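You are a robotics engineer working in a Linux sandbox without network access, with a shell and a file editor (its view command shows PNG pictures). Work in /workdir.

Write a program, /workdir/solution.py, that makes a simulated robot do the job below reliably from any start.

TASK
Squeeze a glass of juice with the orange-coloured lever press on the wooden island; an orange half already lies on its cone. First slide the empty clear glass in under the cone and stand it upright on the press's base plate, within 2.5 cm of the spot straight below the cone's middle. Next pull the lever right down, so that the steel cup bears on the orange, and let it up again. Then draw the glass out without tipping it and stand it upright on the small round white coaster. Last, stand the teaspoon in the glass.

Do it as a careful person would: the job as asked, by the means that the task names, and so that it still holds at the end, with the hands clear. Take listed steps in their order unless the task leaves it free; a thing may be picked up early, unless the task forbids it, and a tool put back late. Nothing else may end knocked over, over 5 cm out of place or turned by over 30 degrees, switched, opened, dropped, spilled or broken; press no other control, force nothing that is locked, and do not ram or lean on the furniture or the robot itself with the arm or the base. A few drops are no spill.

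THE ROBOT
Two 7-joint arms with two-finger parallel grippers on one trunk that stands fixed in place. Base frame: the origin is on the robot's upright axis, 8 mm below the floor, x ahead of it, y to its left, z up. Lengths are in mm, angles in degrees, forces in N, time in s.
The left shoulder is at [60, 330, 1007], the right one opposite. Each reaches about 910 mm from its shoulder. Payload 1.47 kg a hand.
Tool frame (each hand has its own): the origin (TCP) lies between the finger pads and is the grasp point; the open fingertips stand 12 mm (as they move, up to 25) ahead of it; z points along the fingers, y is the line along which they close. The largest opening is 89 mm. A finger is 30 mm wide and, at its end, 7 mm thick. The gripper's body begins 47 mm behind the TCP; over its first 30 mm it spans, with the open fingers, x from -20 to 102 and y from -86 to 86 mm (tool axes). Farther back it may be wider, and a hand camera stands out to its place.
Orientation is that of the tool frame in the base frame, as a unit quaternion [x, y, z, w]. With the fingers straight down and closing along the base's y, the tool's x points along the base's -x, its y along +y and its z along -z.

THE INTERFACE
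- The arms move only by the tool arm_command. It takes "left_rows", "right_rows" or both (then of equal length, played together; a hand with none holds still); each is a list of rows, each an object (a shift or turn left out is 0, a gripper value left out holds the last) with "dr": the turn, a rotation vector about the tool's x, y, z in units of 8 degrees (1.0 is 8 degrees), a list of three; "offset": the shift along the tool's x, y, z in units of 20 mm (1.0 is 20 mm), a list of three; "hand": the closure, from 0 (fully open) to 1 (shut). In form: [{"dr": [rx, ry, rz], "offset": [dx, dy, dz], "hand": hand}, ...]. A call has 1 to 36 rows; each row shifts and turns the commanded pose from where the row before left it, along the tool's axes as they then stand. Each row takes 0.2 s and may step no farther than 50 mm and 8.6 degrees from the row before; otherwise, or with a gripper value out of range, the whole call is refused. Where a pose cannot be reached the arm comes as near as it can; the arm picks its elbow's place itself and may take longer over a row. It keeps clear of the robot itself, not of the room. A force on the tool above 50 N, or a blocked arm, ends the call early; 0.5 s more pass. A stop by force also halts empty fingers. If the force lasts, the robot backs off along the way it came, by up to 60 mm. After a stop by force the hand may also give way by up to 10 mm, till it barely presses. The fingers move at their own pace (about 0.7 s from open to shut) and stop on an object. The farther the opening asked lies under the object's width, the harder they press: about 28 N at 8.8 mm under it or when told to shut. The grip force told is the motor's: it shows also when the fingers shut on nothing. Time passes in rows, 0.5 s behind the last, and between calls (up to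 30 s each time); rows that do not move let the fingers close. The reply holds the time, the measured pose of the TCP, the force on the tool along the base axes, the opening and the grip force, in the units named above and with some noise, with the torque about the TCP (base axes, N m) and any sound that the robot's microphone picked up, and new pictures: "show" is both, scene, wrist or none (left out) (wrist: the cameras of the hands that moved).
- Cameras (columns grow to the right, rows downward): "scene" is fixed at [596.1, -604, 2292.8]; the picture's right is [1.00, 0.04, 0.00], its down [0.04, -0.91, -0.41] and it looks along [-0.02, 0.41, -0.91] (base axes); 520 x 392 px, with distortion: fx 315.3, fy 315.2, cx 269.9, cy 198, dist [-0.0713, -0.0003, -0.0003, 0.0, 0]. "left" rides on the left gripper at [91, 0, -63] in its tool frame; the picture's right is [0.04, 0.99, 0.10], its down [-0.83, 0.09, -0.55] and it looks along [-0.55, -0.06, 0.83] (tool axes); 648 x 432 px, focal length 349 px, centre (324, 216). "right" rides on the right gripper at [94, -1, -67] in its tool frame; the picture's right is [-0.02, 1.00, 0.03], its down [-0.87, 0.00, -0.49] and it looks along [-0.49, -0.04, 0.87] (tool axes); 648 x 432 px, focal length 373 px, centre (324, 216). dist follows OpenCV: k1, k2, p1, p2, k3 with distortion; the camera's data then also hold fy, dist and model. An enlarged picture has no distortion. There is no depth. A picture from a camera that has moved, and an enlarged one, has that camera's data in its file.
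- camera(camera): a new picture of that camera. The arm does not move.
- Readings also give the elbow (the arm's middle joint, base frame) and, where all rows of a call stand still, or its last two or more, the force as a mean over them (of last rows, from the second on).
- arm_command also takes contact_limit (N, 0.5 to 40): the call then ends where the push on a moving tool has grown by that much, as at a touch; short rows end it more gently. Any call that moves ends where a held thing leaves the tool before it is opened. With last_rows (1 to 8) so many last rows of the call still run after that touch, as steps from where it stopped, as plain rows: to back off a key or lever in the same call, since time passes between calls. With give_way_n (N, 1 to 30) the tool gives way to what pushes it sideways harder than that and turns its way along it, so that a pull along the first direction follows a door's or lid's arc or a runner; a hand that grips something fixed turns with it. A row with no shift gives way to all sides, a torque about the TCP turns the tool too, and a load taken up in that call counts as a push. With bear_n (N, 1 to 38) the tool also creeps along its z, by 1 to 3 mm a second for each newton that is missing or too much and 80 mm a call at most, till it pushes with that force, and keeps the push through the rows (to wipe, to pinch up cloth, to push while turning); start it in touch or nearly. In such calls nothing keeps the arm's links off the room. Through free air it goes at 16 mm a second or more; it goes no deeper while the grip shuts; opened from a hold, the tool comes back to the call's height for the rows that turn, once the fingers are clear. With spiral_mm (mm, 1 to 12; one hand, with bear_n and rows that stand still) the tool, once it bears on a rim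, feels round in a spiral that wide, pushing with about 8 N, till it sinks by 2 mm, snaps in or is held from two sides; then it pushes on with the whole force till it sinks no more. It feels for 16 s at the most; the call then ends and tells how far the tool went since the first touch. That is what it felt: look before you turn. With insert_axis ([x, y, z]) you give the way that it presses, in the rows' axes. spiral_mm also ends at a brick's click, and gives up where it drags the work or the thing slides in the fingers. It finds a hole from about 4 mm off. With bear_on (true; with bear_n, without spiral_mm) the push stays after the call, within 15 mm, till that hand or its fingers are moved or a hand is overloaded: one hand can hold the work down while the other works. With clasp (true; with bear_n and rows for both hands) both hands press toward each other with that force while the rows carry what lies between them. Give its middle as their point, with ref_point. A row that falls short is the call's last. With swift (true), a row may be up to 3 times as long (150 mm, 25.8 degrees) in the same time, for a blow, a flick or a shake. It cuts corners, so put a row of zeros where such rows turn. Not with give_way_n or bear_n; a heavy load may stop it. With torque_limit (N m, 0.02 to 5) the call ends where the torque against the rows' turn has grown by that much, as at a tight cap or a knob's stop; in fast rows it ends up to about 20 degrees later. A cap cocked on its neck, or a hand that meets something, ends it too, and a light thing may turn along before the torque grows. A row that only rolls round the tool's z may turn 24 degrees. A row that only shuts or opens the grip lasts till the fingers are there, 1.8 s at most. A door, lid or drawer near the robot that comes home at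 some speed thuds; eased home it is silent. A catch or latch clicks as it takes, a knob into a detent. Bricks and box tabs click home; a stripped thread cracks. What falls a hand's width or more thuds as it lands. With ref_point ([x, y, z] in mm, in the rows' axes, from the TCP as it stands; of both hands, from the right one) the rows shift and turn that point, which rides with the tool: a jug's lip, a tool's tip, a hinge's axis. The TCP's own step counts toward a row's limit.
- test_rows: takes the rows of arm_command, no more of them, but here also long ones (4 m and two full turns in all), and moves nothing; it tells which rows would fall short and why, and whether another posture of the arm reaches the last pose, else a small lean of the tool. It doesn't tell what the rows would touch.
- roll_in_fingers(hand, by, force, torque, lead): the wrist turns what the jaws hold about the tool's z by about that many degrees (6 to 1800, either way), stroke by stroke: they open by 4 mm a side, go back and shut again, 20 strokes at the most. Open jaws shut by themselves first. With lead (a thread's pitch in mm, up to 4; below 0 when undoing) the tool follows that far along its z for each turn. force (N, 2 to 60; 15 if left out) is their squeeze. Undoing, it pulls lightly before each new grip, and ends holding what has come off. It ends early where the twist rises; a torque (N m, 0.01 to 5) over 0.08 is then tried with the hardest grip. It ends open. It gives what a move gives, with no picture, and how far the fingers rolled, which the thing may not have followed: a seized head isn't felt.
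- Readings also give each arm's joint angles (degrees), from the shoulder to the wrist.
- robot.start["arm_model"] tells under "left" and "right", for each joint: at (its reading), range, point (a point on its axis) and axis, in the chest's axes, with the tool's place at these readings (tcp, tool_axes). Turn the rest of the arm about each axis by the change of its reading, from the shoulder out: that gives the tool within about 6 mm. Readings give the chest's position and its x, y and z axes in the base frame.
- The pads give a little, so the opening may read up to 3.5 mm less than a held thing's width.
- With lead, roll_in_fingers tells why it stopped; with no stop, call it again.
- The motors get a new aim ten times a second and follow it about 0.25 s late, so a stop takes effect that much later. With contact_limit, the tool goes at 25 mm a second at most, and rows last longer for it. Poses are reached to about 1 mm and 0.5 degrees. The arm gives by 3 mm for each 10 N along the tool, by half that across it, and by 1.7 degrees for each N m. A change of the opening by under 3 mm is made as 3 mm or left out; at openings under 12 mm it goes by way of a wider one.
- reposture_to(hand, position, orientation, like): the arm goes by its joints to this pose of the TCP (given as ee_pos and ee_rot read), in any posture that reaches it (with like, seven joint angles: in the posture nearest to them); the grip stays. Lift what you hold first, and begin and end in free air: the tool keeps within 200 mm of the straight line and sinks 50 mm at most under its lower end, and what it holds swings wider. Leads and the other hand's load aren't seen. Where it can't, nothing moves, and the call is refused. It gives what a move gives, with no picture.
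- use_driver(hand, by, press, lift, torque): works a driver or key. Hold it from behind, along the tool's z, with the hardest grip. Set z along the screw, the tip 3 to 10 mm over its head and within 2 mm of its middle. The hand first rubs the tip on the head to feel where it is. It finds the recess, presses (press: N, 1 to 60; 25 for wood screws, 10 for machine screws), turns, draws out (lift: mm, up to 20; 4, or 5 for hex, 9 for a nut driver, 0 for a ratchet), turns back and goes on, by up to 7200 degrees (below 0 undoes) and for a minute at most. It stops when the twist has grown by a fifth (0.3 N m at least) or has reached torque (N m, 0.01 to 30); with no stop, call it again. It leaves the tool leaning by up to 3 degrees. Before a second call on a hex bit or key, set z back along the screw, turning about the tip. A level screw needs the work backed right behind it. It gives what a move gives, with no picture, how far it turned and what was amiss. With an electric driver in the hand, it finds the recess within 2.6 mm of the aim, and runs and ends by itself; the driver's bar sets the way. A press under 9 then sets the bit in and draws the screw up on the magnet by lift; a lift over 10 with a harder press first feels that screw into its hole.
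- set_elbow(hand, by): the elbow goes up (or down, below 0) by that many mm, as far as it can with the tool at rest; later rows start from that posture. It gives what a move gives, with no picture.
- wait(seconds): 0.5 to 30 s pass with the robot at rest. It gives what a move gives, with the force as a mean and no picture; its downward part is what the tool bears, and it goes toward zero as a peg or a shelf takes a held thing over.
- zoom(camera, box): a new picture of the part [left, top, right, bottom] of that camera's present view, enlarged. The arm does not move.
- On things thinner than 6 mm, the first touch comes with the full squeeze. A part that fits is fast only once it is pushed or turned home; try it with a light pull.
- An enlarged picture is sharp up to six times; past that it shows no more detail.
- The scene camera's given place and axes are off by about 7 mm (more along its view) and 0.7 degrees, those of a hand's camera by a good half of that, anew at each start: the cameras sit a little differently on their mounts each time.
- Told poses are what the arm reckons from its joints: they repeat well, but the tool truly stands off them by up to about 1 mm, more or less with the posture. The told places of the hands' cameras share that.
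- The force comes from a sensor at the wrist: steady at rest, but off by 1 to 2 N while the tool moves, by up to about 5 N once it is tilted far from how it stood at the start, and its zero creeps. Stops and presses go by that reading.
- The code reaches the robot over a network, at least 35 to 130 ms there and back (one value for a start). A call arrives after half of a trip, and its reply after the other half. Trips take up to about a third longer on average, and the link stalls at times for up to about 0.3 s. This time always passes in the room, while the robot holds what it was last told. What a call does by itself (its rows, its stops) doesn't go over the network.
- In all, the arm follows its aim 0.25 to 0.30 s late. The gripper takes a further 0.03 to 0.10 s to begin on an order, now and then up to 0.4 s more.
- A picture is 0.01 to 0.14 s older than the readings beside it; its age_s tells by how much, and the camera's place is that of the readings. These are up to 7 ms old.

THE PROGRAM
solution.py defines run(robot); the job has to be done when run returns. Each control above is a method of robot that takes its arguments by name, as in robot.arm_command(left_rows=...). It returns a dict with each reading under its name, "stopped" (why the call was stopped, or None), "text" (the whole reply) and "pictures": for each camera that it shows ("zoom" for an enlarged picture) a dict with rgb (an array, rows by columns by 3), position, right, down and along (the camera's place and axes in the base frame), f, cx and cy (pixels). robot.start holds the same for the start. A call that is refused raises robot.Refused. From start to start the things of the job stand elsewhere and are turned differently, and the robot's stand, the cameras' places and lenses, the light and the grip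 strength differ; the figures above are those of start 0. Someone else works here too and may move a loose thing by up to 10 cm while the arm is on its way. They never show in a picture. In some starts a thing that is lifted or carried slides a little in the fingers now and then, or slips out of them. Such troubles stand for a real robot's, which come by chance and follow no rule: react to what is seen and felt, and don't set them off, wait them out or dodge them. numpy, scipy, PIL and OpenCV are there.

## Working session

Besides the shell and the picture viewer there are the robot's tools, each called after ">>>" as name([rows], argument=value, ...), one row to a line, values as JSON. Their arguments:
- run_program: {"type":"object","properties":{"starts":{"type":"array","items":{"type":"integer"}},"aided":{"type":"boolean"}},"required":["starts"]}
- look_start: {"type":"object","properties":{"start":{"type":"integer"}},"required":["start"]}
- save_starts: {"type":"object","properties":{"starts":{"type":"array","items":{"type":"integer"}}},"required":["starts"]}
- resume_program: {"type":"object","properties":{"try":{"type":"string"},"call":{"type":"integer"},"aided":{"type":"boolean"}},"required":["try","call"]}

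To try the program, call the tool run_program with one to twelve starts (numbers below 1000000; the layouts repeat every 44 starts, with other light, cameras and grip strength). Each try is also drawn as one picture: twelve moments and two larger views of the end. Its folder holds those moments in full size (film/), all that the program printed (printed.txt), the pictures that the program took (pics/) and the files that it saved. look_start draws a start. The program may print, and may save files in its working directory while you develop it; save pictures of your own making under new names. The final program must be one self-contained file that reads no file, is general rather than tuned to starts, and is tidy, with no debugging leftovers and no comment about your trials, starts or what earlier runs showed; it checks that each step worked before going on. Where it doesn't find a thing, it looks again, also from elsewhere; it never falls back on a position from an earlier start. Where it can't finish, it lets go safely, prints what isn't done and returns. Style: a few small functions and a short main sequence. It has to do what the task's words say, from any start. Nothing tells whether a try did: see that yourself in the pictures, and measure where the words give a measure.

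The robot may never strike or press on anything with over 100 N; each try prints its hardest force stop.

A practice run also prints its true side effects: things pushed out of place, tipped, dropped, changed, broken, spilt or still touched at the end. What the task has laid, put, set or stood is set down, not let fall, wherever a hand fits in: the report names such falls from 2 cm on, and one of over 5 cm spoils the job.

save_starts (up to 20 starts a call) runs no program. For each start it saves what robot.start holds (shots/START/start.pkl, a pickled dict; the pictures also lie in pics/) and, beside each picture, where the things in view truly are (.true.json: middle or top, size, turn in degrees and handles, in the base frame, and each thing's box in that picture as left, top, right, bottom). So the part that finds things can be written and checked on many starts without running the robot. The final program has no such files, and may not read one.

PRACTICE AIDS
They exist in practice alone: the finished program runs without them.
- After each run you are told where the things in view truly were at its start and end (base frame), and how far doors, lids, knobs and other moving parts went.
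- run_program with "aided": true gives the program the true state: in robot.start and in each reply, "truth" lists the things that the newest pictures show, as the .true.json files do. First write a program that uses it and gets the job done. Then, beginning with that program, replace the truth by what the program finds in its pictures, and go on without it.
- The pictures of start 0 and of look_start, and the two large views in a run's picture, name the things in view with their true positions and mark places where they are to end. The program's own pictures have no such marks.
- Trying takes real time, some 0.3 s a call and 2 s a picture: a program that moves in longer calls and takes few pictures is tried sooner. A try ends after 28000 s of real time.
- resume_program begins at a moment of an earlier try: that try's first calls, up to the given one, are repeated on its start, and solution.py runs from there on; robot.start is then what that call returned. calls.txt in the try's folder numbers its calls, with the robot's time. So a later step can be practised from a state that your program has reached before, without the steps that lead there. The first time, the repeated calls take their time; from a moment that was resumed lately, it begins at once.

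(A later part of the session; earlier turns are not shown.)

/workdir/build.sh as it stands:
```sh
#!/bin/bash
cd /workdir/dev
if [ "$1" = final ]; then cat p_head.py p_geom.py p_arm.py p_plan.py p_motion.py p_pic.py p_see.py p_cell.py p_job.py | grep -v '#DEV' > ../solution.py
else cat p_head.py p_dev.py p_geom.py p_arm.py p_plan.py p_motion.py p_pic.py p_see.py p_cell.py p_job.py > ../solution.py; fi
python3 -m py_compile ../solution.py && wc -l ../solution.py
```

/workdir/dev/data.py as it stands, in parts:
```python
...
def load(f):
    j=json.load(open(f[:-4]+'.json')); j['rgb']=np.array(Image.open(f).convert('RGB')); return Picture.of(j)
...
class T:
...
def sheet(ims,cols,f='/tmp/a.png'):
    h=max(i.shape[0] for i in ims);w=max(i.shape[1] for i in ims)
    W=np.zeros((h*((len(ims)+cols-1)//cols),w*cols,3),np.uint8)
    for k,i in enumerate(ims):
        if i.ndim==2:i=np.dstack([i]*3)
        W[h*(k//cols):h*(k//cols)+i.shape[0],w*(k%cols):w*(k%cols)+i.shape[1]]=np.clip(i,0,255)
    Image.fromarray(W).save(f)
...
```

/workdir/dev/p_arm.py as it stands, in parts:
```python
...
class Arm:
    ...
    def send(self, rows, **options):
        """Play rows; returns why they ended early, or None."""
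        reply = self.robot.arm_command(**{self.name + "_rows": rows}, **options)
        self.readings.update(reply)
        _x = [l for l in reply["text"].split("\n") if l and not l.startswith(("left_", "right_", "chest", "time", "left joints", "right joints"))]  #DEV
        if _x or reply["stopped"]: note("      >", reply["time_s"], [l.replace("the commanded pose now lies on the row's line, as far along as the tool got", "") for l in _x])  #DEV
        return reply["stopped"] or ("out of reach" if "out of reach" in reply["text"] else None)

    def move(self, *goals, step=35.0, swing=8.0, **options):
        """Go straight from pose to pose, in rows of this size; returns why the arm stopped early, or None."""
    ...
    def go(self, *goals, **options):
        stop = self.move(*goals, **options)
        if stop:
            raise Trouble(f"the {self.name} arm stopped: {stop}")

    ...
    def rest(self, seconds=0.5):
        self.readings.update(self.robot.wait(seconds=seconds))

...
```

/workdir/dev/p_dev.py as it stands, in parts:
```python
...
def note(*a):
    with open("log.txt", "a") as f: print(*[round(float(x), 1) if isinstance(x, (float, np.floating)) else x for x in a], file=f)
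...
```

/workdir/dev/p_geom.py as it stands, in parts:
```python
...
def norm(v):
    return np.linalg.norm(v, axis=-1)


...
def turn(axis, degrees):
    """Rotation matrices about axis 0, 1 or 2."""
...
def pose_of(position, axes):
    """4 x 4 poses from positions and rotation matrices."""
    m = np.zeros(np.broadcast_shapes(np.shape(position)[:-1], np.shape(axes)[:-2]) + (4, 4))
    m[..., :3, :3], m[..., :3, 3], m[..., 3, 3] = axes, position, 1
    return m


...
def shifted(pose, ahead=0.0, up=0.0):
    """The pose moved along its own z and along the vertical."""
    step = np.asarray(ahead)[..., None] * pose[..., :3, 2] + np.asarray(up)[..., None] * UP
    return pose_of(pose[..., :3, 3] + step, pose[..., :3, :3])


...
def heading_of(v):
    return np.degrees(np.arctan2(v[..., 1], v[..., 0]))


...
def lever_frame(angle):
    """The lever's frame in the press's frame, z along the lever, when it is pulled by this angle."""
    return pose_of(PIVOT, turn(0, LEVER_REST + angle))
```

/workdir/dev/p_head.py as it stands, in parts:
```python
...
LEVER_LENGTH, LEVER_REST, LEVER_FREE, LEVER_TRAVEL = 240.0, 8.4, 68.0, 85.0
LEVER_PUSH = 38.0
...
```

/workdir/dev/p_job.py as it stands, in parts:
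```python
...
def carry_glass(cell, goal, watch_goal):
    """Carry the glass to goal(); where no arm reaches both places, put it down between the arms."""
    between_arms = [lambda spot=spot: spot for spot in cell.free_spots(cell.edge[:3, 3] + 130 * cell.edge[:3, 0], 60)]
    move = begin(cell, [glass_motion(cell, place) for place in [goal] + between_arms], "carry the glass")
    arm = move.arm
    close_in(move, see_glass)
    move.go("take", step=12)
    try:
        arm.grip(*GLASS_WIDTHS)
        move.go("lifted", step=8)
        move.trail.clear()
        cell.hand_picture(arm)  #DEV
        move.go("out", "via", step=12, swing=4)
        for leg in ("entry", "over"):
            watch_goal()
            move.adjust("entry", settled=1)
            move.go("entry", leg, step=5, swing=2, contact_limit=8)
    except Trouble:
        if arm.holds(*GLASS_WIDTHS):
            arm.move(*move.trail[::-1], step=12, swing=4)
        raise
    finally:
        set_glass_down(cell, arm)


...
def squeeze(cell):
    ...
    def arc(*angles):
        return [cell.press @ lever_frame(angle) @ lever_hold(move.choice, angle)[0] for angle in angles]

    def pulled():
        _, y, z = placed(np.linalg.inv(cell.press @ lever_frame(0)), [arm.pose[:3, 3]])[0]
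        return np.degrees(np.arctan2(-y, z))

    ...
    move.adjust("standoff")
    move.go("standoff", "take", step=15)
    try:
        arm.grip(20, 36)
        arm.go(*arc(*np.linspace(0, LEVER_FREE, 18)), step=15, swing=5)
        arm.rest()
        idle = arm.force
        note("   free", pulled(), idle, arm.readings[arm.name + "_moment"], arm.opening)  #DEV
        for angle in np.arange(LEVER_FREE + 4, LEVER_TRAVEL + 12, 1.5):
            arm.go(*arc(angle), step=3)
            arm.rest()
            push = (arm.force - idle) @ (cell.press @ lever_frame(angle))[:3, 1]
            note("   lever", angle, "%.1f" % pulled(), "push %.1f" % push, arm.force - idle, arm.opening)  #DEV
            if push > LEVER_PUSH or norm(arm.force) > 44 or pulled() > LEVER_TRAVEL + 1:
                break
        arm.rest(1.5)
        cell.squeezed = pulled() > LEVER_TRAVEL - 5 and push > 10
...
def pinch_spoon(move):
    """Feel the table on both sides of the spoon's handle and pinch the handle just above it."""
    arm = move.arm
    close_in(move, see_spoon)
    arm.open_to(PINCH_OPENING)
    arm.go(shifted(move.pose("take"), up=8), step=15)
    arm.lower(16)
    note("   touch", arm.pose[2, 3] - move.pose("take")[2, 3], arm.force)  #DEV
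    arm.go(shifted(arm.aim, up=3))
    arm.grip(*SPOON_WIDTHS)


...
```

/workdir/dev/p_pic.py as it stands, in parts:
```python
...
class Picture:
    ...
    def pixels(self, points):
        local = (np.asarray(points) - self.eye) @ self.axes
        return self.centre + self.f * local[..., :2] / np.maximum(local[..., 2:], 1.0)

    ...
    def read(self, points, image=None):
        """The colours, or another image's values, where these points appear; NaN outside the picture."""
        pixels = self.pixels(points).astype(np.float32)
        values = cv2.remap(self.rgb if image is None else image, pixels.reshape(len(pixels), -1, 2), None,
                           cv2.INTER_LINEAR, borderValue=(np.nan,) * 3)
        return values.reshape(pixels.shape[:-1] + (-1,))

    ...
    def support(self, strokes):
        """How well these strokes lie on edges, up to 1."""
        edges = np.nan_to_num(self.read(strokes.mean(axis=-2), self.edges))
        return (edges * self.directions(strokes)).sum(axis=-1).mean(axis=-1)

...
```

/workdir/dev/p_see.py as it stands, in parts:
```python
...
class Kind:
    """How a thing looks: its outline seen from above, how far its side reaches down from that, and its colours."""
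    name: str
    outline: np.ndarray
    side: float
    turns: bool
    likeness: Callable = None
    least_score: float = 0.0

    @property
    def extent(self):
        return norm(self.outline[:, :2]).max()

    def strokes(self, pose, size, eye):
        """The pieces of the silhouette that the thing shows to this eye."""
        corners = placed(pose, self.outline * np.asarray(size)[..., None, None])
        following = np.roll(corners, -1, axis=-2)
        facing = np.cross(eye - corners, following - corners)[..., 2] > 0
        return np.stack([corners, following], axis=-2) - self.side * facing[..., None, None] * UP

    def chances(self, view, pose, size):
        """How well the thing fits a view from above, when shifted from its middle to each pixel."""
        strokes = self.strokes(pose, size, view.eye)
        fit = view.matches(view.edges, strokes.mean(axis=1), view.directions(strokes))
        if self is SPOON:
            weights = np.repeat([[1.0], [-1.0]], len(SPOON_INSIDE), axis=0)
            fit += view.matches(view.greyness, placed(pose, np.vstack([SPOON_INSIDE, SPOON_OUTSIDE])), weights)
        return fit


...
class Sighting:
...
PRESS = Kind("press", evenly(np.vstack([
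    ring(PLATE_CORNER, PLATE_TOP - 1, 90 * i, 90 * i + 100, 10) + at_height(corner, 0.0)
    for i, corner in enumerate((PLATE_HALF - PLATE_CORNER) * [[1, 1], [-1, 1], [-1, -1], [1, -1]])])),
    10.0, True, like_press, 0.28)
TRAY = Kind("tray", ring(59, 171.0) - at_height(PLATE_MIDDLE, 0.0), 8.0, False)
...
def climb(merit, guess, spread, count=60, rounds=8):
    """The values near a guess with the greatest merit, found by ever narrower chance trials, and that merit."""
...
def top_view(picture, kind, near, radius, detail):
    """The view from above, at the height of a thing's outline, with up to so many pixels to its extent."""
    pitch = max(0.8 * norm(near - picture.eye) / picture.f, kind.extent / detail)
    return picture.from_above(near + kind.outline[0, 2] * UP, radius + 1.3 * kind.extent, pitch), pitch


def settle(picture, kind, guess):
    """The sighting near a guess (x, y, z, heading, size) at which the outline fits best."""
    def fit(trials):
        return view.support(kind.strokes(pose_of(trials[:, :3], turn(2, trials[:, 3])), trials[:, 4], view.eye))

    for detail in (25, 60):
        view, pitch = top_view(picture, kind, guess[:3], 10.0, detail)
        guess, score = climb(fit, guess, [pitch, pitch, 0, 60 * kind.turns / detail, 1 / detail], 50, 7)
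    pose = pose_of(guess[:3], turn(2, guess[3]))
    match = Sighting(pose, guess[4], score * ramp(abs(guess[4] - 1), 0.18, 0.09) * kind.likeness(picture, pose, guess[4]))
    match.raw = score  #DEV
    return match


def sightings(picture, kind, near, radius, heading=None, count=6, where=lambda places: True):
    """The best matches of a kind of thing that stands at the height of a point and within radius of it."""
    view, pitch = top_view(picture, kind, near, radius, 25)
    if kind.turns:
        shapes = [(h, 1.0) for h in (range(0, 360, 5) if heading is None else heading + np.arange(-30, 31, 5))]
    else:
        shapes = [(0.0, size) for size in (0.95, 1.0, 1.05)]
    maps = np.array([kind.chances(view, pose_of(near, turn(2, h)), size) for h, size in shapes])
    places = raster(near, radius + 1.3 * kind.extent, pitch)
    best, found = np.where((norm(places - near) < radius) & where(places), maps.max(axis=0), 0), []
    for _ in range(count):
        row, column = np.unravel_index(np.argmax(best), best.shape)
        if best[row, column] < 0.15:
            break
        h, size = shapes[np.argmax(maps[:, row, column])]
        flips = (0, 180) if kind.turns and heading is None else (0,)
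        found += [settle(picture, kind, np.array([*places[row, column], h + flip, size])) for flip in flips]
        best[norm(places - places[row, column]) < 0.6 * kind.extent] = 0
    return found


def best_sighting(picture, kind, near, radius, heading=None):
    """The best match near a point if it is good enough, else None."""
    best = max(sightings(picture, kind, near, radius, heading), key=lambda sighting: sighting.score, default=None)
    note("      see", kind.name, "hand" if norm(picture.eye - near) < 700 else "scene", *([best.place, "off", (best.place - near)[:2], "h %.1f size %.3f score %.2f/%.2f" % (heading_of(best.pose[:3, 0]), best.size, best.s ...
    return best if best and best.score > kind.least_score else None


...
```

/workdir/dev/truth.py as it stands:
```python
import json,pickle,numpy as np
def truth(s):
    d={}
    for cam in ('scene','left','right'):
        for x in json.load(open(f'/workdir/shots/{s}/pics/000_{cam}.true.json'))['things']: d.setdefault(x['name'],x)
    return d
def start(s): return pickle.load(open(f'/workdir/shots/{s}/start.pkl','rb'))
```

```bash
cd /workdir && awk '/STEP measure_press/{p=1} /STEP measure_coaster/{exit} p{print}' runs/013_start5/log.txt | grep -v -E "see (spoon|coaster|glass) scene|stops so far: ., the hardest at 54 N'\]" | cut -c1-150; grep -E "lever|free" runs/013_start2/log.txt | tail -12
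```

```text
STEP measure_press 47.0
      see press scene [ 666.1 -225.3  901.1] off [18.3  5.5] h -72.1 size 1.059 score 0.34/0.32
plan view_motion right 0.6 400 [0.44, 0.19, -0.89, 0.07, -0.64, 0.8]
      see press hand [ 660.3 -241.   901.1] off [ 12.6 -10.2] h -71.2 size 0.986 score 0.45/0.42
park right 0.6 [ 35. -16.  -2.  -4. -14.  14.  24.]
      see press scene [ 665.7 -225.3  901.1] off [18.   5.5] h -72.0 size 1.061 score 0.34/0.33
measured press [ 660.3 -241.   901.1] scene error [ -5.7 -15.7   0. ]
press [ 641.4 -247.4  901.1] -71.2
      see press scene [ 660.3 -240.5  901.1] off [0.  0.4] h -72.0 size 1.059 score 0.36/0.34
STEP put_glass_under_cone 60.8
plan glass_motion right 3.4 400 [-0.77, -0.54, 0.69, 0.28, -0.36, -0.64]
      see glass hand [ 377.  -457.   901.1] off [3.8 3.9] h 0.0 size 0.993 score 0.50/0.50
   near [ 399.7 -381.3  967.9] w 88.9 F [ 0.3  0.3 -1.1]
      see glass hand [ 375.4 -458.9  901.1] off [-1.6 -1.9] h 0.0 size 0.979 score 0.48/0.49
   take [ 377.6 -455.9  959.3] w 88.9 F [ 0.2  0.6 -1. ]
   grip 60.5 27.5 [ 0.2  0.8 -1.2]
   lifted [ 377.6 -455.8  986.6] w 60.5 F [ 0.3  0.1 -2.3]
   out [ 377.7 -455.8  986.3] w 60.5 F [ 0.6  0.3 -2.2]
   via [ 538.3 -309.6  986.1] w 60.5 F [ 0.   0.4 -2. ]
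      see press scene [ 792.  -201.9  901.1] off [131.6  39. ] h -66.8 size 0.937 score 0.11/0.22
   entry [ 586.5 -178.4  990.6] w 60.5 F [ 0.1  0.5 -2.1]
   entry [ 586.5 -178.5  990.8] w 60.5 F [ 0.2  0.6 -1.9]
      see press scene [ 670.  -242.2  901.1] off [ 9.7 -1.3] h -72.0 size 0.999 score 0.41/0.36
PRESS MOVED [ 9.7 -1.3  0. ]
   entry [ 596.4 -179.7  990.7] w 60.5 F [-0.5  0.4 -2.3]
   over [ 645.8 -242.3  986.1] w 59.8 F [ 0.1  0.5 -2.2]
      > 97.1 ['stopped in row 9 (right hand): the force on the tool changed by as much as was asked; ']
   down True -2.2 [ 0.2  0.5 -0.6]
      see glass hand [ 651.3 -245.6  919.1] off [ 3.  -0.1] h 0.0 size 0.958 score 0.54/0.54
park right 1.4 [ 51. -23.   2.  -6. -20.  24.  37.]
      see press scene [ 661.1 -240.5  901.1] off [-8.9  1.7] h -71.8 size 1.058 score 0.35/0.33
PRESS MOVED [-8.9  1.7  0. ]
STEP measure_press 111.7
      see press scene [ 660.7 -241.1  901.1] off [18.6  5.7] h -72.0 size 1.057 score 0.35/0.33
plan view_motion right 0.6 400 [0.57, 0.11, 0.72, -0.01, -0.39, 0.55]
      see press hand [ 664.6 -240.3  901.1] off [22.4  6.4] h -71.7 size 0.981 score 0.63/0.57
park right 0.6 [ 58. -26.   5.  -7. -22.  28.  43.]
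      see press scene [ 660.6 -240.7  901.1] off [18.5  6. ] h -72.1 size 1.059 score 0.34/0.32
measured press [ 664.6 -240.3  901.1] scene error [ -1.9 -15.    0. ]
press [ 645.6 -246.6  901.1] -71.7
      see press scene [ 665.3 -240.3  901.1] off [0.8 0. ] h -72.1 size 1.052 score 0.34/0.32
STEP squeeze 126.2
plan lever_motion right 8.1 400 [-0.2, 0.01, 0.79, 0.98, -0.78, -0.49]
      see press scene [ 665.  -240.1  901.1] off [0.5 0.3] h -72.1 size 1.054 score 0.33/0.31
   standoff [ 649.4 -238.4 1437.6] w 88.9 F [ 0.4 -0.1 -0.7]
   take [ 728.6 -252.6 1474. ] w 88.9 F [ 0.1  0.5 -0.9]
   grip 27.6 28.4 [-0.6 -1.7 -0.6]
   free 68.0 [5.4 4.5 0.5] [-0.51, -0.03, -0.08] 27.6
   lever 72.0 72.1 push 1.5 [0.7 0.8 1.4] 27.6
   lever 73.5 73.4 push 1.6 [1.2 1.2 1.4] 27.6
   lever 75.0 74.9 push 1.4 [1.  1.  1.3] 27.6
   lever 76.5 76.1 push 7.1 [3.8 1.2 6.8] 27.6
   lever 78.0 76.9 push 13.5 [ 5.6  0.8 13.2] 27.6
   lever 79.5 77.6 push 22.2 [ 7.6 -1.  22. ] 28.0
   lever 81.0 78.9 push 24.7 [ 8.  -0.8 24.6] 28.0
   lever 82.5 80.2 push 25.9 [ 8.6 -1.4 26. ] 28.3
      > 170.1 ['heard: thud']
   lever 84.0 81.4 push 31.6 [ 7.8 -1.5 31.9] 28.3
   lever 85.5 82.6 push 32.7 [ 6.9 -2.5 33.2] 28.7
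   lever 87.0 83.9 push 34.4 [ 7.3 -2.4 35.1] 28.7
   lever 88.5 84.8 push 38.0 [ 8.5 -2.9 39.1] 29.0
      > 178.5 ['stops so far: 1, the hardest at 54 N', 'stopped in row 2 (right hand): the force on the tool passed its limit at 54 N (the readings ar
   clear [ 645.5 -236.8 1436.4] w 88.9 F [ 0.7  0.4 -1. ]
TROUBLE the right arm stopped: stopped in row 2 (right hand): the force on the tool passed its limit at 54 N (the readings are from after the stop); t
park right 0.8 [ 60. -30.   6.  -3. -22.  29.  47.]
      see press scene [ 664.5 -239.8  901.1] off [-0.   0.5] h -72.1 size 1.058 score 0.35/0.32
STEP squeeze 200.7
plan lever_motion right 6.2 400 [-0.31, 0.12, 0.13, 0.84, -0.78, -0.53]
      see press scene [ 664.3 -239.9  901.1] off [-0.2  0.5] h -71.9 size 1.058 score 0.35/0.33
   standoff [ 655.3 -219.4 1419.4] w 88.9 F [-0.3  0.8 -0.9]
   take [ 728.1 -253.2 1461.2] w 88.9 F [-0.1  0.5 -1.2]
   grip 28.0 28.0 [-0.2  3.3 -0.7]
   free 68.8 [2.3 4.9 1.6] [-0.51, 0.08, -0.14] 27.6
   lever 72.0 73.0 push -0.3 [ 0.2  0.  -0.3] 27.6
   lever 73.5 74.4 push 0.7 [-0.7  0.4  0.8] 27.6
   lever 75.0 75.8 push -0.0 [-0.8 -0.7  0.1] 27.6
   lever 76.5 77.3 push 0.2 [-0.5  0.2  0.2] 27.6
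   lever 78.0 78.9 push 0.5 [-0.2  0.   0.5] 27.6
   lever 79.5 80.4 push 0.8 [0.3 0.  0.8] 27.6
   lever 81.0 81.9 push 0.7 [-1.8  0.4  0.7] 27.6
   lever 82.5 83.0 push 2.6 [-1.3  0.6  2.6] 27.6
   lever 84.0 84.0 push 8.5 [0.4 0.6 8.5] 27.6
   lever 85.5 84.7 push 17.0 [ 2.6 -0.5 17.2] 28.0
   lever 87.0 85.0 push 25.1 [ 4.8 -1.7 25.6] 28.7
   lever 88.5 85.2 push 36.3 [ 9.5 -2.  37.6] 29.7
      > 244.7 ['stops so far: 2, the hardest at 54 N', 'stopped in row 2 (right hand): the force on the tool passed its limit at 54 N (the readings ar
   clear [ 654.5 -219.9 1419.4] w 88.9 F [ 0.6  0.8 -1.4]
TROUBLE the right arm stopped: stopped in row 2 (right hand): the force on the tool passed its limit at 54 N (the readings are from after the stop); t
park right 0.8 [ 64. -32.   7.  -4. -23.  31.  49.]
      see press scene [ 673.8 -241.6  901.1] off [ 9.3 -1.3] h -72.3 size 0.997 score 0.47/0.42
PRESS MOVED [ 9.3 -1.3  0. ]
STEP measure_press 263.2
      see press scene [ 660.7 -240.5  901.1] off [5.9 7.1] h -72.1 size 1.060 score 0.35/0.33
plan view_motion right 0.6 400 [0.56, 0.24, 0.75, 0.45, -0.2, -0.2]
      see press hand [ 665.5 -240.9  901.1] off [10.7  6.8] h -71.5 size 0.983 score 0.66/0.58
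park right 0.6 [ 52. -27.   2.  -2. -21.  23.  39.]
      see press scene [ 661.  -240.7  901.1] off [6.2 6.9] h -72.2 size 1.057 score 0.34/0.32
measured press [ 665.5 -240.9  901.1] scene error [ -1. -16.   0.]
press [ 646.5 -247.2  901.1] -71.5
      see press scene [ 665.8 -240.9  901.1] off [ 0.3 -0.1] h -72.1 size 1.057 score 0.34/0.32
STEP squeeze 275.7
plan lever_motion right 6.5 400 [0.23, -0.38, -0.44, 0.54, 0.88, -0.48]
      see press scene [ 678.8 -145.2  901.1] off [13.4 95.7] h -39.8 size 1.053 score 0.14/0.30
   standoff [ 670.  -319.6 1439.4] w 88.9 F [ 0.4  0.1 -0.9]
   take [ 729.9 -253.4 1449.6] w 88.9 F [ 0.1 -0.4 -1.5]
   grip 27.6 27.5 [ 3.5 -4.6  0.4]
   free 68.9 [4.4 1.  2.7] [0.37, 0.22, 0.04] 27.6
   lever 72.0 72.8 push 0.1 [-0.8 -0.3  0.2] 27.6
   lever 73.5 74.3 push -0.6 [ 0.2  0.  -0.6] 27.6
   lever 75.0 75.6 push -0.4 [ 0.6 -0.2 -0.5] 27.6
   lever 76.5 77.2 push -0.5 [ 0.3  0.1 -0.5] 27.6
   lever 78.0 78.8 push -0.2 [ 0.6  0.2 -0.2] 27.6
   lever 79.5 80.3 push -0.0 [-0.6  0.4  0. ] 27.6
   lever 81.0 81.7 push 0.1 [0.8 0.2 0.1] 27.6
   lever 82.5 82.9 push 1.6 [0.4 0.3 1.6] 27.6
   lever 84.0 83.7 push 5.9 [-0.5 -0.6  5.9] 27.6
   lever 85.5 84.3 push 11.6 [ 0.5 -0.1 11.7] 28.0
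   lever 87.0 84.6 push 17.0 [ 2.5  0.9 17.3] 28.7
   lever 88.5 84.9 push 23.7 [ 4.7  1.1 24.5] 29.7
   lever 90.0 85.2 push 30.7 [ 4.   0.8 31.6] 30.4
   lever 91.5 85.2 push 38.6 [ 6.   1.7 40.3] 31.1
   clear [ 669.5 -320.5 1441.2] w 88.5 F [-0.2  0.2 -0.8]
park right 1.3 [ 66. -32.   8.  -5. -24.  32.  51.]
      see press scene [ 670.9 -243.4  901.1] off [ 5.5 -2.5] h -70.4 size 1.021 score 0.34/0.30
   lever 76.5 75.6 push 2.9 [ 0.9 -0.6  2.9] 27.6
   lever 78.0 76.4 push 7.4 [ 3.  -2.3  7.4] 27.9
   lever 79.5 76.8 push 12.0 [ 4.  -2.7 12. ] 27.9
   lever 81.0 77.8 push 14.8 [ 7.  -2.9 14.8] 28.5
   lever 82.5 78.7 push 16.8 [ 5.3 -3.  16.8] 28.8
   lever 84.0 79.8 push 18.7 [ 6.  -2.8 18.7] 28.8
   lever 85.5 80.9 push 20.5 [ 5.9 -2.9 20.6] 29.1
   lever 87.0 82.0 push 22.7 [ 6.2 -3.3 22.8] 29.1
   lever 88.5 83.1 push 24.6 [ 7.2 -4.8 24.7] 29.7
   lever 90.0 84.1 push 26.4 [ 7.  -5.  26.5] 30.0
   lever 91.5 84.9 push 29.5 [ 6.2 -5.4 29.7] 30.0
   lever 93.0 84.9 push 36.5 [ 9.4 -7.5 36.8] 30.9
```

```bash
cd /workdir && export OMP_NUM_THREADS=1 && cat > dev/ed.py <<'E'
def sub(f,a,b,n=1):
    s=open('/workdir/dev/'+f).read()
    assert s.count(a)>=1,(f,a)
    open('/workdir/dev/'+f,'w').write(s.replace(a,b) if n==0 else s.replace(a,b,n))
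def cut(f,a,b,new):
    s=open('/workdir/dev/'+f).read(); i=s.index(a); j=len(s) if b is None else s.index(b,i+1)
    open('/workdir/dev/'+f,'w').write(s[:i]+new+s[j:])
E
python3 - <<'E'
exec(open('/workdir/dev/data.py').read())
for n in range(0,32,3):
    t=T(n).t; print(n,[ (k[-6:],t[k]['size']) for k in t if 'size' in t[k] and ('press' in k or 'glass' in k or 'spoon' in k)])
E
```

```text
0 [(' glass', [64.0, 62.0, 85.0]), (' stand', [100.0, 100.0]), ('aspoon', [118.0, 22.0, 8.0]), (' press', [170.0, 250.0, 375.0])]
3 [(' glass', [68.0, 66.0, 90.0]), (' stand', [100.0, 100.0]), ('aspoon', [125.0, 23.0, 8.0]), (' press', [170.0, 250.0, 375.0])]
6 [(' glass', [64.0, 63.0, 85.0]), (' stand', [100.0, 100.0]), ('aspoon', [118.0, 22.0, 8.0])]
9 [(' glass', [68.0, 66.0, 90.0]), (' stand', [100.0, 100.0]), ('aspoon', [125.0, 23.0, 8.0]), (' press', [170.0, 250.0, 375.0])]
12 [(' glass', [64.0, 62.0, 85.0]), (' stand', [100.0, 100.0]), ('aspoon', [118.0, 22.0, 8.0])]
15 [(' glass', [67.0, 65.0, 89.0]), (' stand', [100.0, 100.0]), ('aspoon', [123.0, 23.0, 8.0])]
18 [(' glass', [63.0, 62.0, 84.0]), (' stand', [100.0, 100.0]), ('aspoon', [116.0, 22.0, 7.0])]
21 [(' glass', [63.0, 61.0, 83.0]), (' stand', [100.0, 100.0]), ('aspoon', [116.0, 22.0, 7.0]), (' press', [170.0, 250.0, 375.0])]
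24 [(' glass', [65.0, 63.0, 86.0]), (' stand', [100.0, 100.0]), ('aspoon', [119.0, 22.0, 8.0]), (' press', [170.0, 250.0, 375.0])]
27 [(' glass', [63.0, 62.0, 84.0]), (' stand', [100.0, 100.0]), ('aspoon', [116.0, 22.0, 7.0])]
30 [(' glass', [64.0, 62.0, 85.0]), (' stand', [100.0, 100.0]), ('aspoon', [118.0, 22.0, 8.0])]
```

```bash
cd /workdir && python3 - <<'E'
exec(open('dev/ed.py').read())
sub('p_see.py','''    least_score: float = 0.0
''','''    least_score: float = 0.0
    size_leeway: float = 0.09
''')
sub('p_see.py','like_press, 0.28)','like_press, 0.28, 0.025)')
cut('p_see.py','def settle(','def sightings(','''def settle(picture, kind, guess):
    """The sighting near a guess (x, y, z, heading, size) at which the outline fits best."""
    def fit(trials):
        strokes = kind.strokes(pose_of(trials[:, :3], turn(2, trials[:, 3])), trials[:, 4], view.eye)
        return view.support(strokes) * np.clip(2 - np.abs(trials[:, 4] - 1) / kind.size_leeway, 0, 1)

    for detail in (25, 60):
        view, pitch = top_view(picture, kind, guess[:3], 10.0, detail)
        spread = [pitch, pitch, 0, 60 * kind.turns / detail, 11 * kind.size_leeway / detail]
        guess, score = climb(fit, guess, spread, 50, 7)
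    pose = pose_of(guess[:3], turn(2, guess[3]))
    return Sighting(pose, guess[4], score * kind.likeness(picture, pose, guess[4]))


''')
sub('p_see.py','''score %.2f/%.2f" % (heading_of(best.pose[:3, 0]), best.size, best.score, best.raw)''','''score %.2f" % (heading_of(best.pose[:3, 0]), best.size, best.score)''')
sub('p_arm.py','"left joints", "right joints"','"left joints", "right joints", "stops so far"')
sub('p_job.py','arm.go(shifted(arm.aim, up=3))','arm.go(shifted(arm.aim, up=0.8))')
cut('p_job.py','''        for angle in np.arange(LEVER_FREE + 4''','''    finally:
        arm.move(*arc''','''        angle, push, stop = LEVER_FREE + 2, 0.0, None
        while not stop and push < LEVER_PUSH and norm(arm.force) < 43 and pulled() < LEVER_TRAVEL + 1 > angle - 15:
            angle += 1.5 if push < 22 else 0.6
            stop = arm.move(*arc(angle), step=3)
            arm.rest()
            push = (arm.force - idle) @ (cell.press @ lever_frame(angle))[:3, 1]
            note("   lever", angle, "%.1f" % pulled(), "push %.1f" % push, arm.force - idle, arm.opening)  #DEV
            cell.squeezed |= pulled() > LEVER_TRAVEL - 4 and push > 10
        arm.rest(1.5)
''')
E
./build.sh
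```

```text
1375 ../solution.py
```

>>> run_program(starts=[3,6,7,8])

```text
start 3: the program ran to its end; ended at 351 s after 243 calls; force stops 0; side effects: none; picture: runs/014_start3/film.png
truly, at the start (base frame, mm): juice glass middle [572.0, -77.0, 944.0], turned 67.0 degrees; citrus press cup stand top [608.0, 94.0, 917.0], turned 146.0 degrees; citrus press lever middle [683.0, 148.0, 1413.0], turned to -0.0 degrees (shut 0.0, open 85.0); coaster middle [506.0, -314.0, 902.0], turned -109.0 degrees; teaspoon middle [716.0, -413.0, 902.0], turned -160.0 degrees; juice glass top [572.0, -77.0, 908.0], turned 67.0 degrees; citrus press cup middle [612.0, 99.0, 1192.0], slid to 0.0 (shut 0.0, open 78.0); orange half middle [608.0, 94.0, 1089.0], turned 76.0 degrees; citrus press middle [619.0, 110.0, 1087.0], turned -34.0 degrees
truly, at the end (base frame, mm): juice glass middle [504.0, -314.0, 950.0], turned 71.0 degrees; citrus press lever middle [683.0, 148.0, 1413.0], turned to -0.0 degrees (shut 0.0, open 85.0); coaster middle [506.0, -314.0, 902.0], turned -109.0 degrees; teaspoon middle [716.0, -413.0, 902.0], turned -160.0 degrees; juice glass top [504.0, -314.0, 914.0], turned 71.0 degrees
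truly, parts that move: citrus press lever turns from 0 (shut) to 85 (open) degrees: -0 at the start, -0 to 85 on the way, -0 at the end; citrus press cup slides from 0 (shut) to 78 (open) mm: 0 at the start, 0 to 77 on the way, 0 at the end; spice drawer slides from 0 (shut) to 360 (open) mm: 0 at the start, 0 to 0 on the way, 0 at the end; utensil drawer slides from 0 (shut) to 360 (open) mm: 0 at the start, 0 to 0 on the way, 0 at the end; cutlery drawer slides from 0 (shut) to 360 (open) mm: 0 at the start, 0 to 0 on the way, 0 at the end; kitchen scale tare button slides from 0 (shut) to 2 (open) mm: -0 at the start, -0 to -0 on the way, -0 at the end
Trouble: the spoon is not where it was
Trouble: the spoon is not where it was
Trouble: the spoon is not where it was
Trouble: the spoon is not where it was
Not done: standing the spoon in the glass

start 6: the program ran to its end; ended at 329 s after 210 calls; force stops 0; side effects: none; picture: runs/014_start6/film.png
truly, at the start (base frame, mm): juice glass middle [557.0, 100.0, 950.0], turned -40.0 degrees; citrus press cup stand top [741.0, 335.0, 925.0], turned 172.0 degrees; citrus press lever middle [784.0, 417.0, 1421.0], turned to -0.0 degrees (shut 0.0, open 85.0); coaster middle [673.0, -245.0, 910.0], turned 77.0 degrees; teaspoon middle [677.0, -32.0, 910.0], turned 7.0 degrees; juice glass top [557.0, 100.0, 916.0], turned -40.0 degrees; citrus press cup middle [741.0, 341.0, 1200.0], slid to 0.0 (shut 0.0, open 78.0); orange half middle [741.0, 335.0, 1097.0], turned 102.0 degrees
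truly, at the end (base frame, mm): juice glass middle [666.0, -241.0, 956.0], turned -45.0 degrees; citrus press cup stand top [740.0, 335.0, 925.0], turned 172.0 degrees; citrus press lever middle [784.0, 417.0, 1421.0], turned to -0.0 degrees (shut 0.0, open 85.0); coaster middle [673.0, -245.0, 910.0], turned 77.0 degrees; teaspoon middle [678.0, -237.0, 974.0], turned -160.0 degrees; juice glass top [666.0, -241.0, 922.0], turned -45.0 degrees
truly, parts that move: citrus press lever turns from 0 (shut) to 85 (open) degrees: -0 at the start, -0 to 85 on the way, -0 at the end; citrus press cup slides from 0 (shut) to 78 (open) mm: 0 at the start, 0 to 77 on the way, 0 at the end; utensil drawer slides from 0 (shut) to 360 (open) mm: 0 at the start, 0 to 0 on the way, 0 at the end; wrap drawer slides from 0 (shut) to 360 (open) mm: 0 at the start, 0 to 0 on the way, 0 at the end; spice drawer slides from 0 (shut) to 360 (open) mm: 0 at the start, 0 to 0 on the way, 0 at the end; cutlery drawer slides from 0 (shut) to 360 (open) mm: 0 at the start, 0 to 0 on the way, 0 at the end; kitchen scale tare button slides from 0 (shut) to 2 (open) mm: -0 at the start, -0 to -0 on the way, -0 at the end
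The job is done.

start 7: the program ran to its end; ended at 390 s after 250 calls; force stops 0; side effects: none; picture: runs/014_start7/film.png
truly, at the start (base frame, mm): juice glass middle [686.0, 49.0, 947.0], turned 36.0 degrees; citrus press cup stand top [712.0, 246.0, 919.0], turned 150.0 degrees; citrus press lever middle [783.0, 305.0, 1415.0], turned to -0.0 degrees (shut 0.0, open 85.0); coaster middle [808.0, -280.0, 904.0], turned -156.0 degrees; teaspoon middle [612.0, -195.0, 905.0], turned 178.0 degrees; juice glass top [686.0, 49.0, 910.0], turned 36.0 degrees; citrus press cup middle [715.0, 252.0, 1194.0], slid to 0.0 (shut 0.0, open 78.0); orange half middle [712.0, 246.0, 1091.0], turned 80.0 degrees
truly, at the end (base frame, mm): juice glass middle [808.0, -282.0, 952.0], turned -58.0 degrees; citrus press cup stand top [712.0, 246.0, 919.0], turned 150.0 degrees; citrus press lever middle [783.0, 305.0, 1415.0], turned to -0.0 degrees (shut 0.0, open 85.0); coaster middle [808.0, -280.0, 904.0], turned -156.0 degrees; teaspoon middle [809.0, -283.0, 979.0], turned 131.0 degrees; juice glass top [808.0, -282.0, 916.0], turned -58.0 degrees
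truly, parts that move: citrus press lever turns from 0 (shut) to 85 (open) degrees: -0 at the start, -0 to 85 on the way, -0 at the end; citrus press cup slides from 0 (shut) to 78 (open) mm: 0 at the start, 0 to 77 on the way, 0 at the end; utensil drawer slides from 0 (shut) to 360 (open) mm: 0 at the start, 0 to 0 on the way, 0 at the end; kitchen scale tare button slides from 0 (shut) to 2 (open) mm: -0 at the start, -0 to -0 on the way, -0 at the end; spice drawer slides from 0 (shut) to 360 (open) mm: 0 at the start, 0 to 0 on the way, 0 at the end; cutlery drawer slides from 0 (shut) to 360 (open) mm: 0 at the start, 0 to 0 on the way, 0 at the end; baking drawer slides from 0 (shut) to 360 (open) mm: 62.2 at the start, 62.2 to 62.2 on the way, 62.2 at the end
Trouble: the right arm stopped: stopped in row 4 (right hand): the held thing left the tool; the commanded pose is now the measured one
The job is done.

start 8: the program ran to its end; ended at 393 s after 292 calls; force stops 0; side effects: none; picture: runs/014_start8/film.png
truly, at the start (base frame, mm): juice glass middle [502.0, -46.0, 937.0], turned -67.0 degrees; citrus press cup stand top [501.0, 214.0, 912.0], turned 143.0 degrees; citrus press lever middle [579.0, 264.0, 1408.0], turned to -0.0 degrees (shut 0.0, open 85.0); coaster middle [358.0, -113.0, 897.0], turned 60.0 degrees; teaspoon middle [409.0, -425.0, 897.0], turned -75.0 degrees; juice glass top [502.0, -46.0, 903.0], turned -67.0 degrees; citrus press cup middle [505.0, 218.0, 1187.0], slid to 0.0 (shut 0.0, open 78.0); orange half middle [501.0, 214.0, 1084.0], turned 73.0 degrees; citrus press middle [513.0, 230.0, 1082.0], turned -37.0 degrees
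truly, at the end (base frame, mm): juice glass middle [506.0, 223.0, 955.0], turned -17.0 degrees; citrus press cup stand top [501.0, 214.0, 912.0], turned 143.0 degrees; citrus press lever middle [579.0, 264.0, 1408.0], turned to -0.0 degrees (shut 0.0, open 85.0); coaster middle [358.0, -113.0, 897.0], turned 60.0 degrees; teaspoon middle [409.0, -425.0, 897.0], turned -75.0 degrees; juice glass top [506.0, 223.0, 921.0], turned -17.0 degrees
truly, parts that move: citrus press lever turns from 0 (shut) to 85 (open) degrees: -0 at the start, -0 to -0 on the way, -0 at the end; citrus press cup slides from 0 (shut) to 78 (open) mm: 0 at the start, 0 to 0 on the way, 0 at the end; kitchen scale tare button slides from 0 (shut) to 2 (open) mm: -0 at the start, -0 to -0 on the way, -0 at the end; utensil drawer slides from 0 (shut) to 360 (open) mm: 0 at the start, 0 to 0 on the way, 0 at the end; spice drawer slides from 0 (shut) to 360 (open) mm: 0 at the start, 0 to 0 on the way, 0 at the end; cutlery drawer slides from 0 (shut) to 360 (open) mm: 36.7 at the start, 36.7 to 36.7 on the way, 36.7 at the end
Not done: squeezing the orange, measuring the coaster's place, standing the glass on the coaster, standing the spoon in the glass
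```

```bash
cd /workdir; cat > lg.sh <<'E'
#!/bin/bash
# lg.sh run start from-pattern [n]
awk "/$3/{p=1} p{print}" /workdir/runs/$1_start$2/log.txt | grep -v -E "^park" | sed 's/the force on the tool changed by as much as was asked; /contact/' | cut -c1-140 | head -${4:-40}
E
chmod +x lg.sh; ./lg.sh 014 3 "STEP put_spoon" 22; echo; ./lg.sh 014 7 "STEP put_spoon" 75 | grep -v "see press"; echo;  ./lg.sh 014 8 "STEP measure_press" 60 | grep -E "press|PRESS|STEP"
```

```text
STEP put_spoon_in_glass 262.5
NOPLAN spoon_motion
plan fetch_motion right 3.3 400 [-0.72, 0.62, 0.38, -0.44, -0.44, 0.47]
      see spoon hand [ 715.9 -412.3  899.9] off [-0.6 -1.5] h 19.5 size 1.049 score 0.87
   near [ 730.4 -409.9  951.2] w 88.4 F [0.2 0.1 0.8]
      see spoon hand [ 716.3 -412.2  899.9] off [0.3 0.1] h 19.7 size 1.042 score 0.18
      see spoon scene [ 739.5 -363.9  899.9] off [23.6 48.3] h 18.0 size 1.071 score 0.10
TROUBLE the spoon is not where it was
      see press scene [616.3 111.5 899.9] off [-0.8  0.4] h -33.9 size 0.983 score 0.66
      see glass scene [ 502.5 -313.4  905.4] off [-0.  -0.1] h 0.0 size 1.074 score 0.68
      see coaster scene [ 505.7 -313.8  899.9] off [0.  0.1] h 0.0 size 1.014 score 0.66
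      see spoon scene [ 716.6 -410.8  899.9] off [0.6 1.5] h 20.6 size 1.031 score 0.63
STEP put_spoon_in_glass 283.9
NOPLAN spoon_motion
plan fetch_motion right 3.5 400 [-0.8, 0.04, 0.34, -0.76, -0.85, 0.95]
      see spoon hand [ 716.  -412.1  899.9] off [-0.5 -1.4] h 19.5 size 1.051 score 0.87
   near [ 727.4 -410.6  950.5] w 88.9 F [0.2 0.  0.6]
      see spoon hand [ 717.5 -411.7  899.9] off [1.5 0.4] h 19.6 size 1.026 score 0.18
      see spoon scene [ 774.9 -474.2  899.9] off [ 58.9 -62.1] h 73.0 size 0.944 score 0.22
TROUBLE the spoon is not where it was
      see press scene [616.4 111.7 899.9] off [-0.6  0.6] h -34.0 size 0.985 score 0.66
      see glass scene [ 502.5 -313.3  905.4] off [0. 0.] h 0.0 size 1.074 score 0.69

STEP put_spoon_in_glass 314.2
plan spoon_motion right 2.4 400 [-0.64, 0.02, -0.19, -0.28, -0.85, -0.34]
      see spoon hand [ 609.9 -194.8  901.5] off [-0.4  0.7] h -1.4 size 1.073 score 0.99
   near [ 662.3 -196.4  960.9] w 88.8 F [0.5 0.1 0.2]
      see spoon hand [ 610.1 -195.2  901.5] off [ 0.1 -0.4] h -1.7 size 1.073 score 0.66
      > 328.0 ['stopped in row 7 (right hand): contact']
   touch 0.2 [ 0.4 -0.1  1. ]
   grip 14.0 24.3 [-0.1  0.3  3.2]
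      > 331.5 ['stopped in row 4 (right hand): the held thing left the tool; the commanded pose is now the measured one']
TROUBLE the right arm stopped: stopped in row 4 (right hand): the held thing left the tool; the commanded pose is now the measured one
PRESS MOVED [4.1 7.2 0. ]
      see glass scene [ 807.4 -281.8  907. ] off [-0.2  0. ] h 0.0 size 1.077 score 0.64
      see coaster scene [ 807.8 -280.3  901.5] off [0.1 0.1] h 0.0 size 0.989 score 0.53
      see spoon scene [ 609.5 -189.1  901.5] off [-0.6  6.2] h -4.9 size 1.056 score 0.73
STEP put_spoon_in_glass 344.0
plan spoon_motion right 2.7 400 [-0.71, 0.61, -0.3, -0.26, 0.97, -0.97]
      see spoon hand [ 608.5 -188.4  901.5] off [-1.   0.7] h -4.6 size 1.070 score 0.95
   near [ 661.3 -192.3  960.7] w 88.5 F [0.4 0.3 0. ]
      see spoon hand [ 609.1 -188.5  901.5] off [ 0.6 -0.2] h -4.6 size 1.066 score 0.58
      > 356.8 ['stopped in row 6 (right hand): contact']
   touch 0.2 [0.5 0.2 0.4]
   grip 14.0 23.3 [0.4 0.1 0.2]
   raised [ 662.1 -191.5 1076.4] w 14.0 F [ 0.5 -0.3 -0.5]
   via [ 815.5 -315.6 1136.1] w 14.0 F [0.5 0.1 0.1]
      see glass scene [ 769.5 -288.8  907. ] off [-37.9  -7.1] h 0.0 size 1.078 score 0.06
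   over [ 788.  -259.1 1135.1] w 14.0 F [ 0.9  0.3 -0.6]
      > 375.1 ['stopped in row 28 (right hand): contact']
   in True -1.1 [ 0.7 -0.2  0.6] 14.0
   back [ 734.3 -203.5 1040.9] w 30.0 F [ 1.   0.1 -0.4]
   clear [ 713.7 -182.1 1080.3] w 30.0 F [ 0.3 -0.2 -0.1]
      see glass hand [ 808.2 -280.8  907. ] off [0.8 1. ] h 0.0 size 1.061 score 0.45
PRESS MOVED [-5.  -9.1  0. ]
      see glass scene [ 807.4 -281.8  907. ] off [-0.8 -1. ] h 0.0 size 1.079 score 0.64
      see coaster scene [ 807.8 -280.3  901.5] off [-0.  0.] h 0.0 size 0.988 score 0.56

STEP measure_press 61.0
      see press scene [490.5 201.  895.1] off [13.  18.2] h -37.1 size 0.975 score 0.37
      see press hand [511.2 228.3 895.1] off [33.8 45.6] h -36.9 size 0.979 score 0.69
      see press scene [490.5 201.  895.1] off [13.  18.2] h -37.3 size 0.975 score 0.37
measured press [511.2 228.3 895.1] scene error [20.7 27.3  0. ]
press [499.2 212.3 895.1] -36.9
      see press scene [521.6 242.1 895.1] off [10.4 13.8] h -37.6 size 0.975 score 0.53
PRESS MOVED [10.4 13.8  0. ]
STEP measure_press 77.4
      see press scene [511.1 227.9 895.1] off [1.7 1.6] h -37.6 size 0.975 score 0.36
      see press hand [512.7 229.6 895.1] off [3.3 3.3] h -36.4 size 0.976 score 0.72
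      see press scene [511.1 227.4 895.1] off [1.7 1.1] h -38.0 size 0.975 score 0.36
measured press [512.7 229.6 895.1] scene error [22.3 29.   0. ]
press [500.8 213.5 895.1] -36.4
      see press scene [523.2 243.4 895.1] off [10.5 13.8] h -37.6 size 0.975 score 0.53
PRESS MOVED [10.5 13.8  0. ]
STEP measure_press 90.5
      see press scene [521.5 241.6 895.1] off [10.5 14. ] h -37.5 size 0.975 score 0.51
      see press hand [512.6 230.  895.1] off [1.5 2.4] h -36.2 size 0.977 score 0.65
      see press scene [521.5 241.5 895.1] off [10.4 14. ] h -37.6 size 0.975 score 0.50
measured press [512.6 230.  895.1] scene error [11.7 15.7  0. ]
press [500.7 213.8 895.1] -36.2
      see press scene [502.2 216.6 895.1] off [-10.3 -13.4] h -37.5 size 0.975 score 0.37
PRESS MOVED [-10.3 -13.4   0. ]
STEP measure_press 104.0
      see press scene [521.4 241.7 895.1] off [31.4 41. ] h -37.3 size 0.975 score 0.53
      see press hand [513.7 228.8 895.1] off [23.7 28. ] h -36.8 size 0.977 score 0.62
      see press scene [521.5 241.8 895.1] off [31.5 41.1] h -37.3 size 0.976 score 0.53
measured press [513.7 228.8 895.1] scene error [13.  14.4  0. ]
press [501.8 212.7 895.1] -36.8
      see press scene [502.9 214.7 895.1] off [-10.8 -14.1] h -36.8 size 0.975 score 0.37
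PRESS MOVED [-10.8 -14.1   0. ]
STEP measure_press 117.2
      see press scene [521.7 242.3 895.1] off [30.7 43.6] h -37.1 size 0.975 score 0.52
      see press hand [513.1 229.7 895.1] off [22.1 31. ] h -36.5 size 0.976 score 0.66
      see press scene [521.5 241.8 895.1] off [30.6 43.1] h -37.1 size 0.975 score 0.52
measured press [513.1 229.7 895.1] scene error [12.1 14.7  0. ]
press [501.2 213.6 895.1] -36.5
      see press scene [502.4 215.2 895.1] off [-10.7 -14.4] h -37.3 size 0.975 score 0.37
PRESS MOVED [-10.7 -14.4   0. ]
```

```bash
cd /workdir && export OMP_NUM_THREADS=1 && grep -n "zoom" runs/014_start8/calls.txt | awk '$2>60 && $2<80' | head; ls runs/014_start8/pics | grep png | sed -n '28,46p' | tr '\n' ' '; ls runs/014_start3/pics | grep png | tail -14 | tr '\n' ' '
```

```text
45:45 61.0 s zoom
49:49 73.4 s zoom
51:51 73.8 s zoom
52:52 75.0 s zoom
53:53 75.2 s zoom
54:54 75.5 s zoom
56:56 77.5 s zoom
030_zoom.png 031_zoom.png 033_left.png 034_right.png 045_scene.png 046_zoom.png 047_zoom.png 048_zoom.png 049_zoom.png 051_zoom.png 054_right.png 057_zoom.png 058_scene.png 059_zoom.png 060_zoom.png 061_zoom.png 062_zoom.png 064_zoom.png 067_left.png 246_zoom.png 247_zoom.png 248_zoom.png 251_right.png 253_right.png 254_zoom.png 260_scene.png 261_zoom.png 262_zoom.png 263_zoom.png 264_zoom.png 267_right.png 269_right.png 270_zoom.png 
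```

```bash
cd /workdir && export OMP_NUM_THREADS=1 && python3 - <<'E'
exec(open('/workdir/dev/data.py').read())
p=load('runs/014_start8/pics/051_zoom.png'); im=cv2.resize(p.rgb,None,fx=2,fy=2,interpolation=cv2.INTER_CUBIC)
for pl,c in (([490.5,201,895.1],(0,255,255)),([500.9,214.8,895.1],(0,255,0))):
    st=PRESS.strokes(pose_of(np.array(pl),turn(2,-37.3)),0.975,p.eye)
    for x,y in p.pixels(st[:,0]): cv2.circle(im,(int(2*x+1),int(2*y+1)),1,c,-1)
sheet([im[200:800,100:900],load('runs/014_start3/pics/253_right.png').rgb],2)
E
```

```text
(no output)
```

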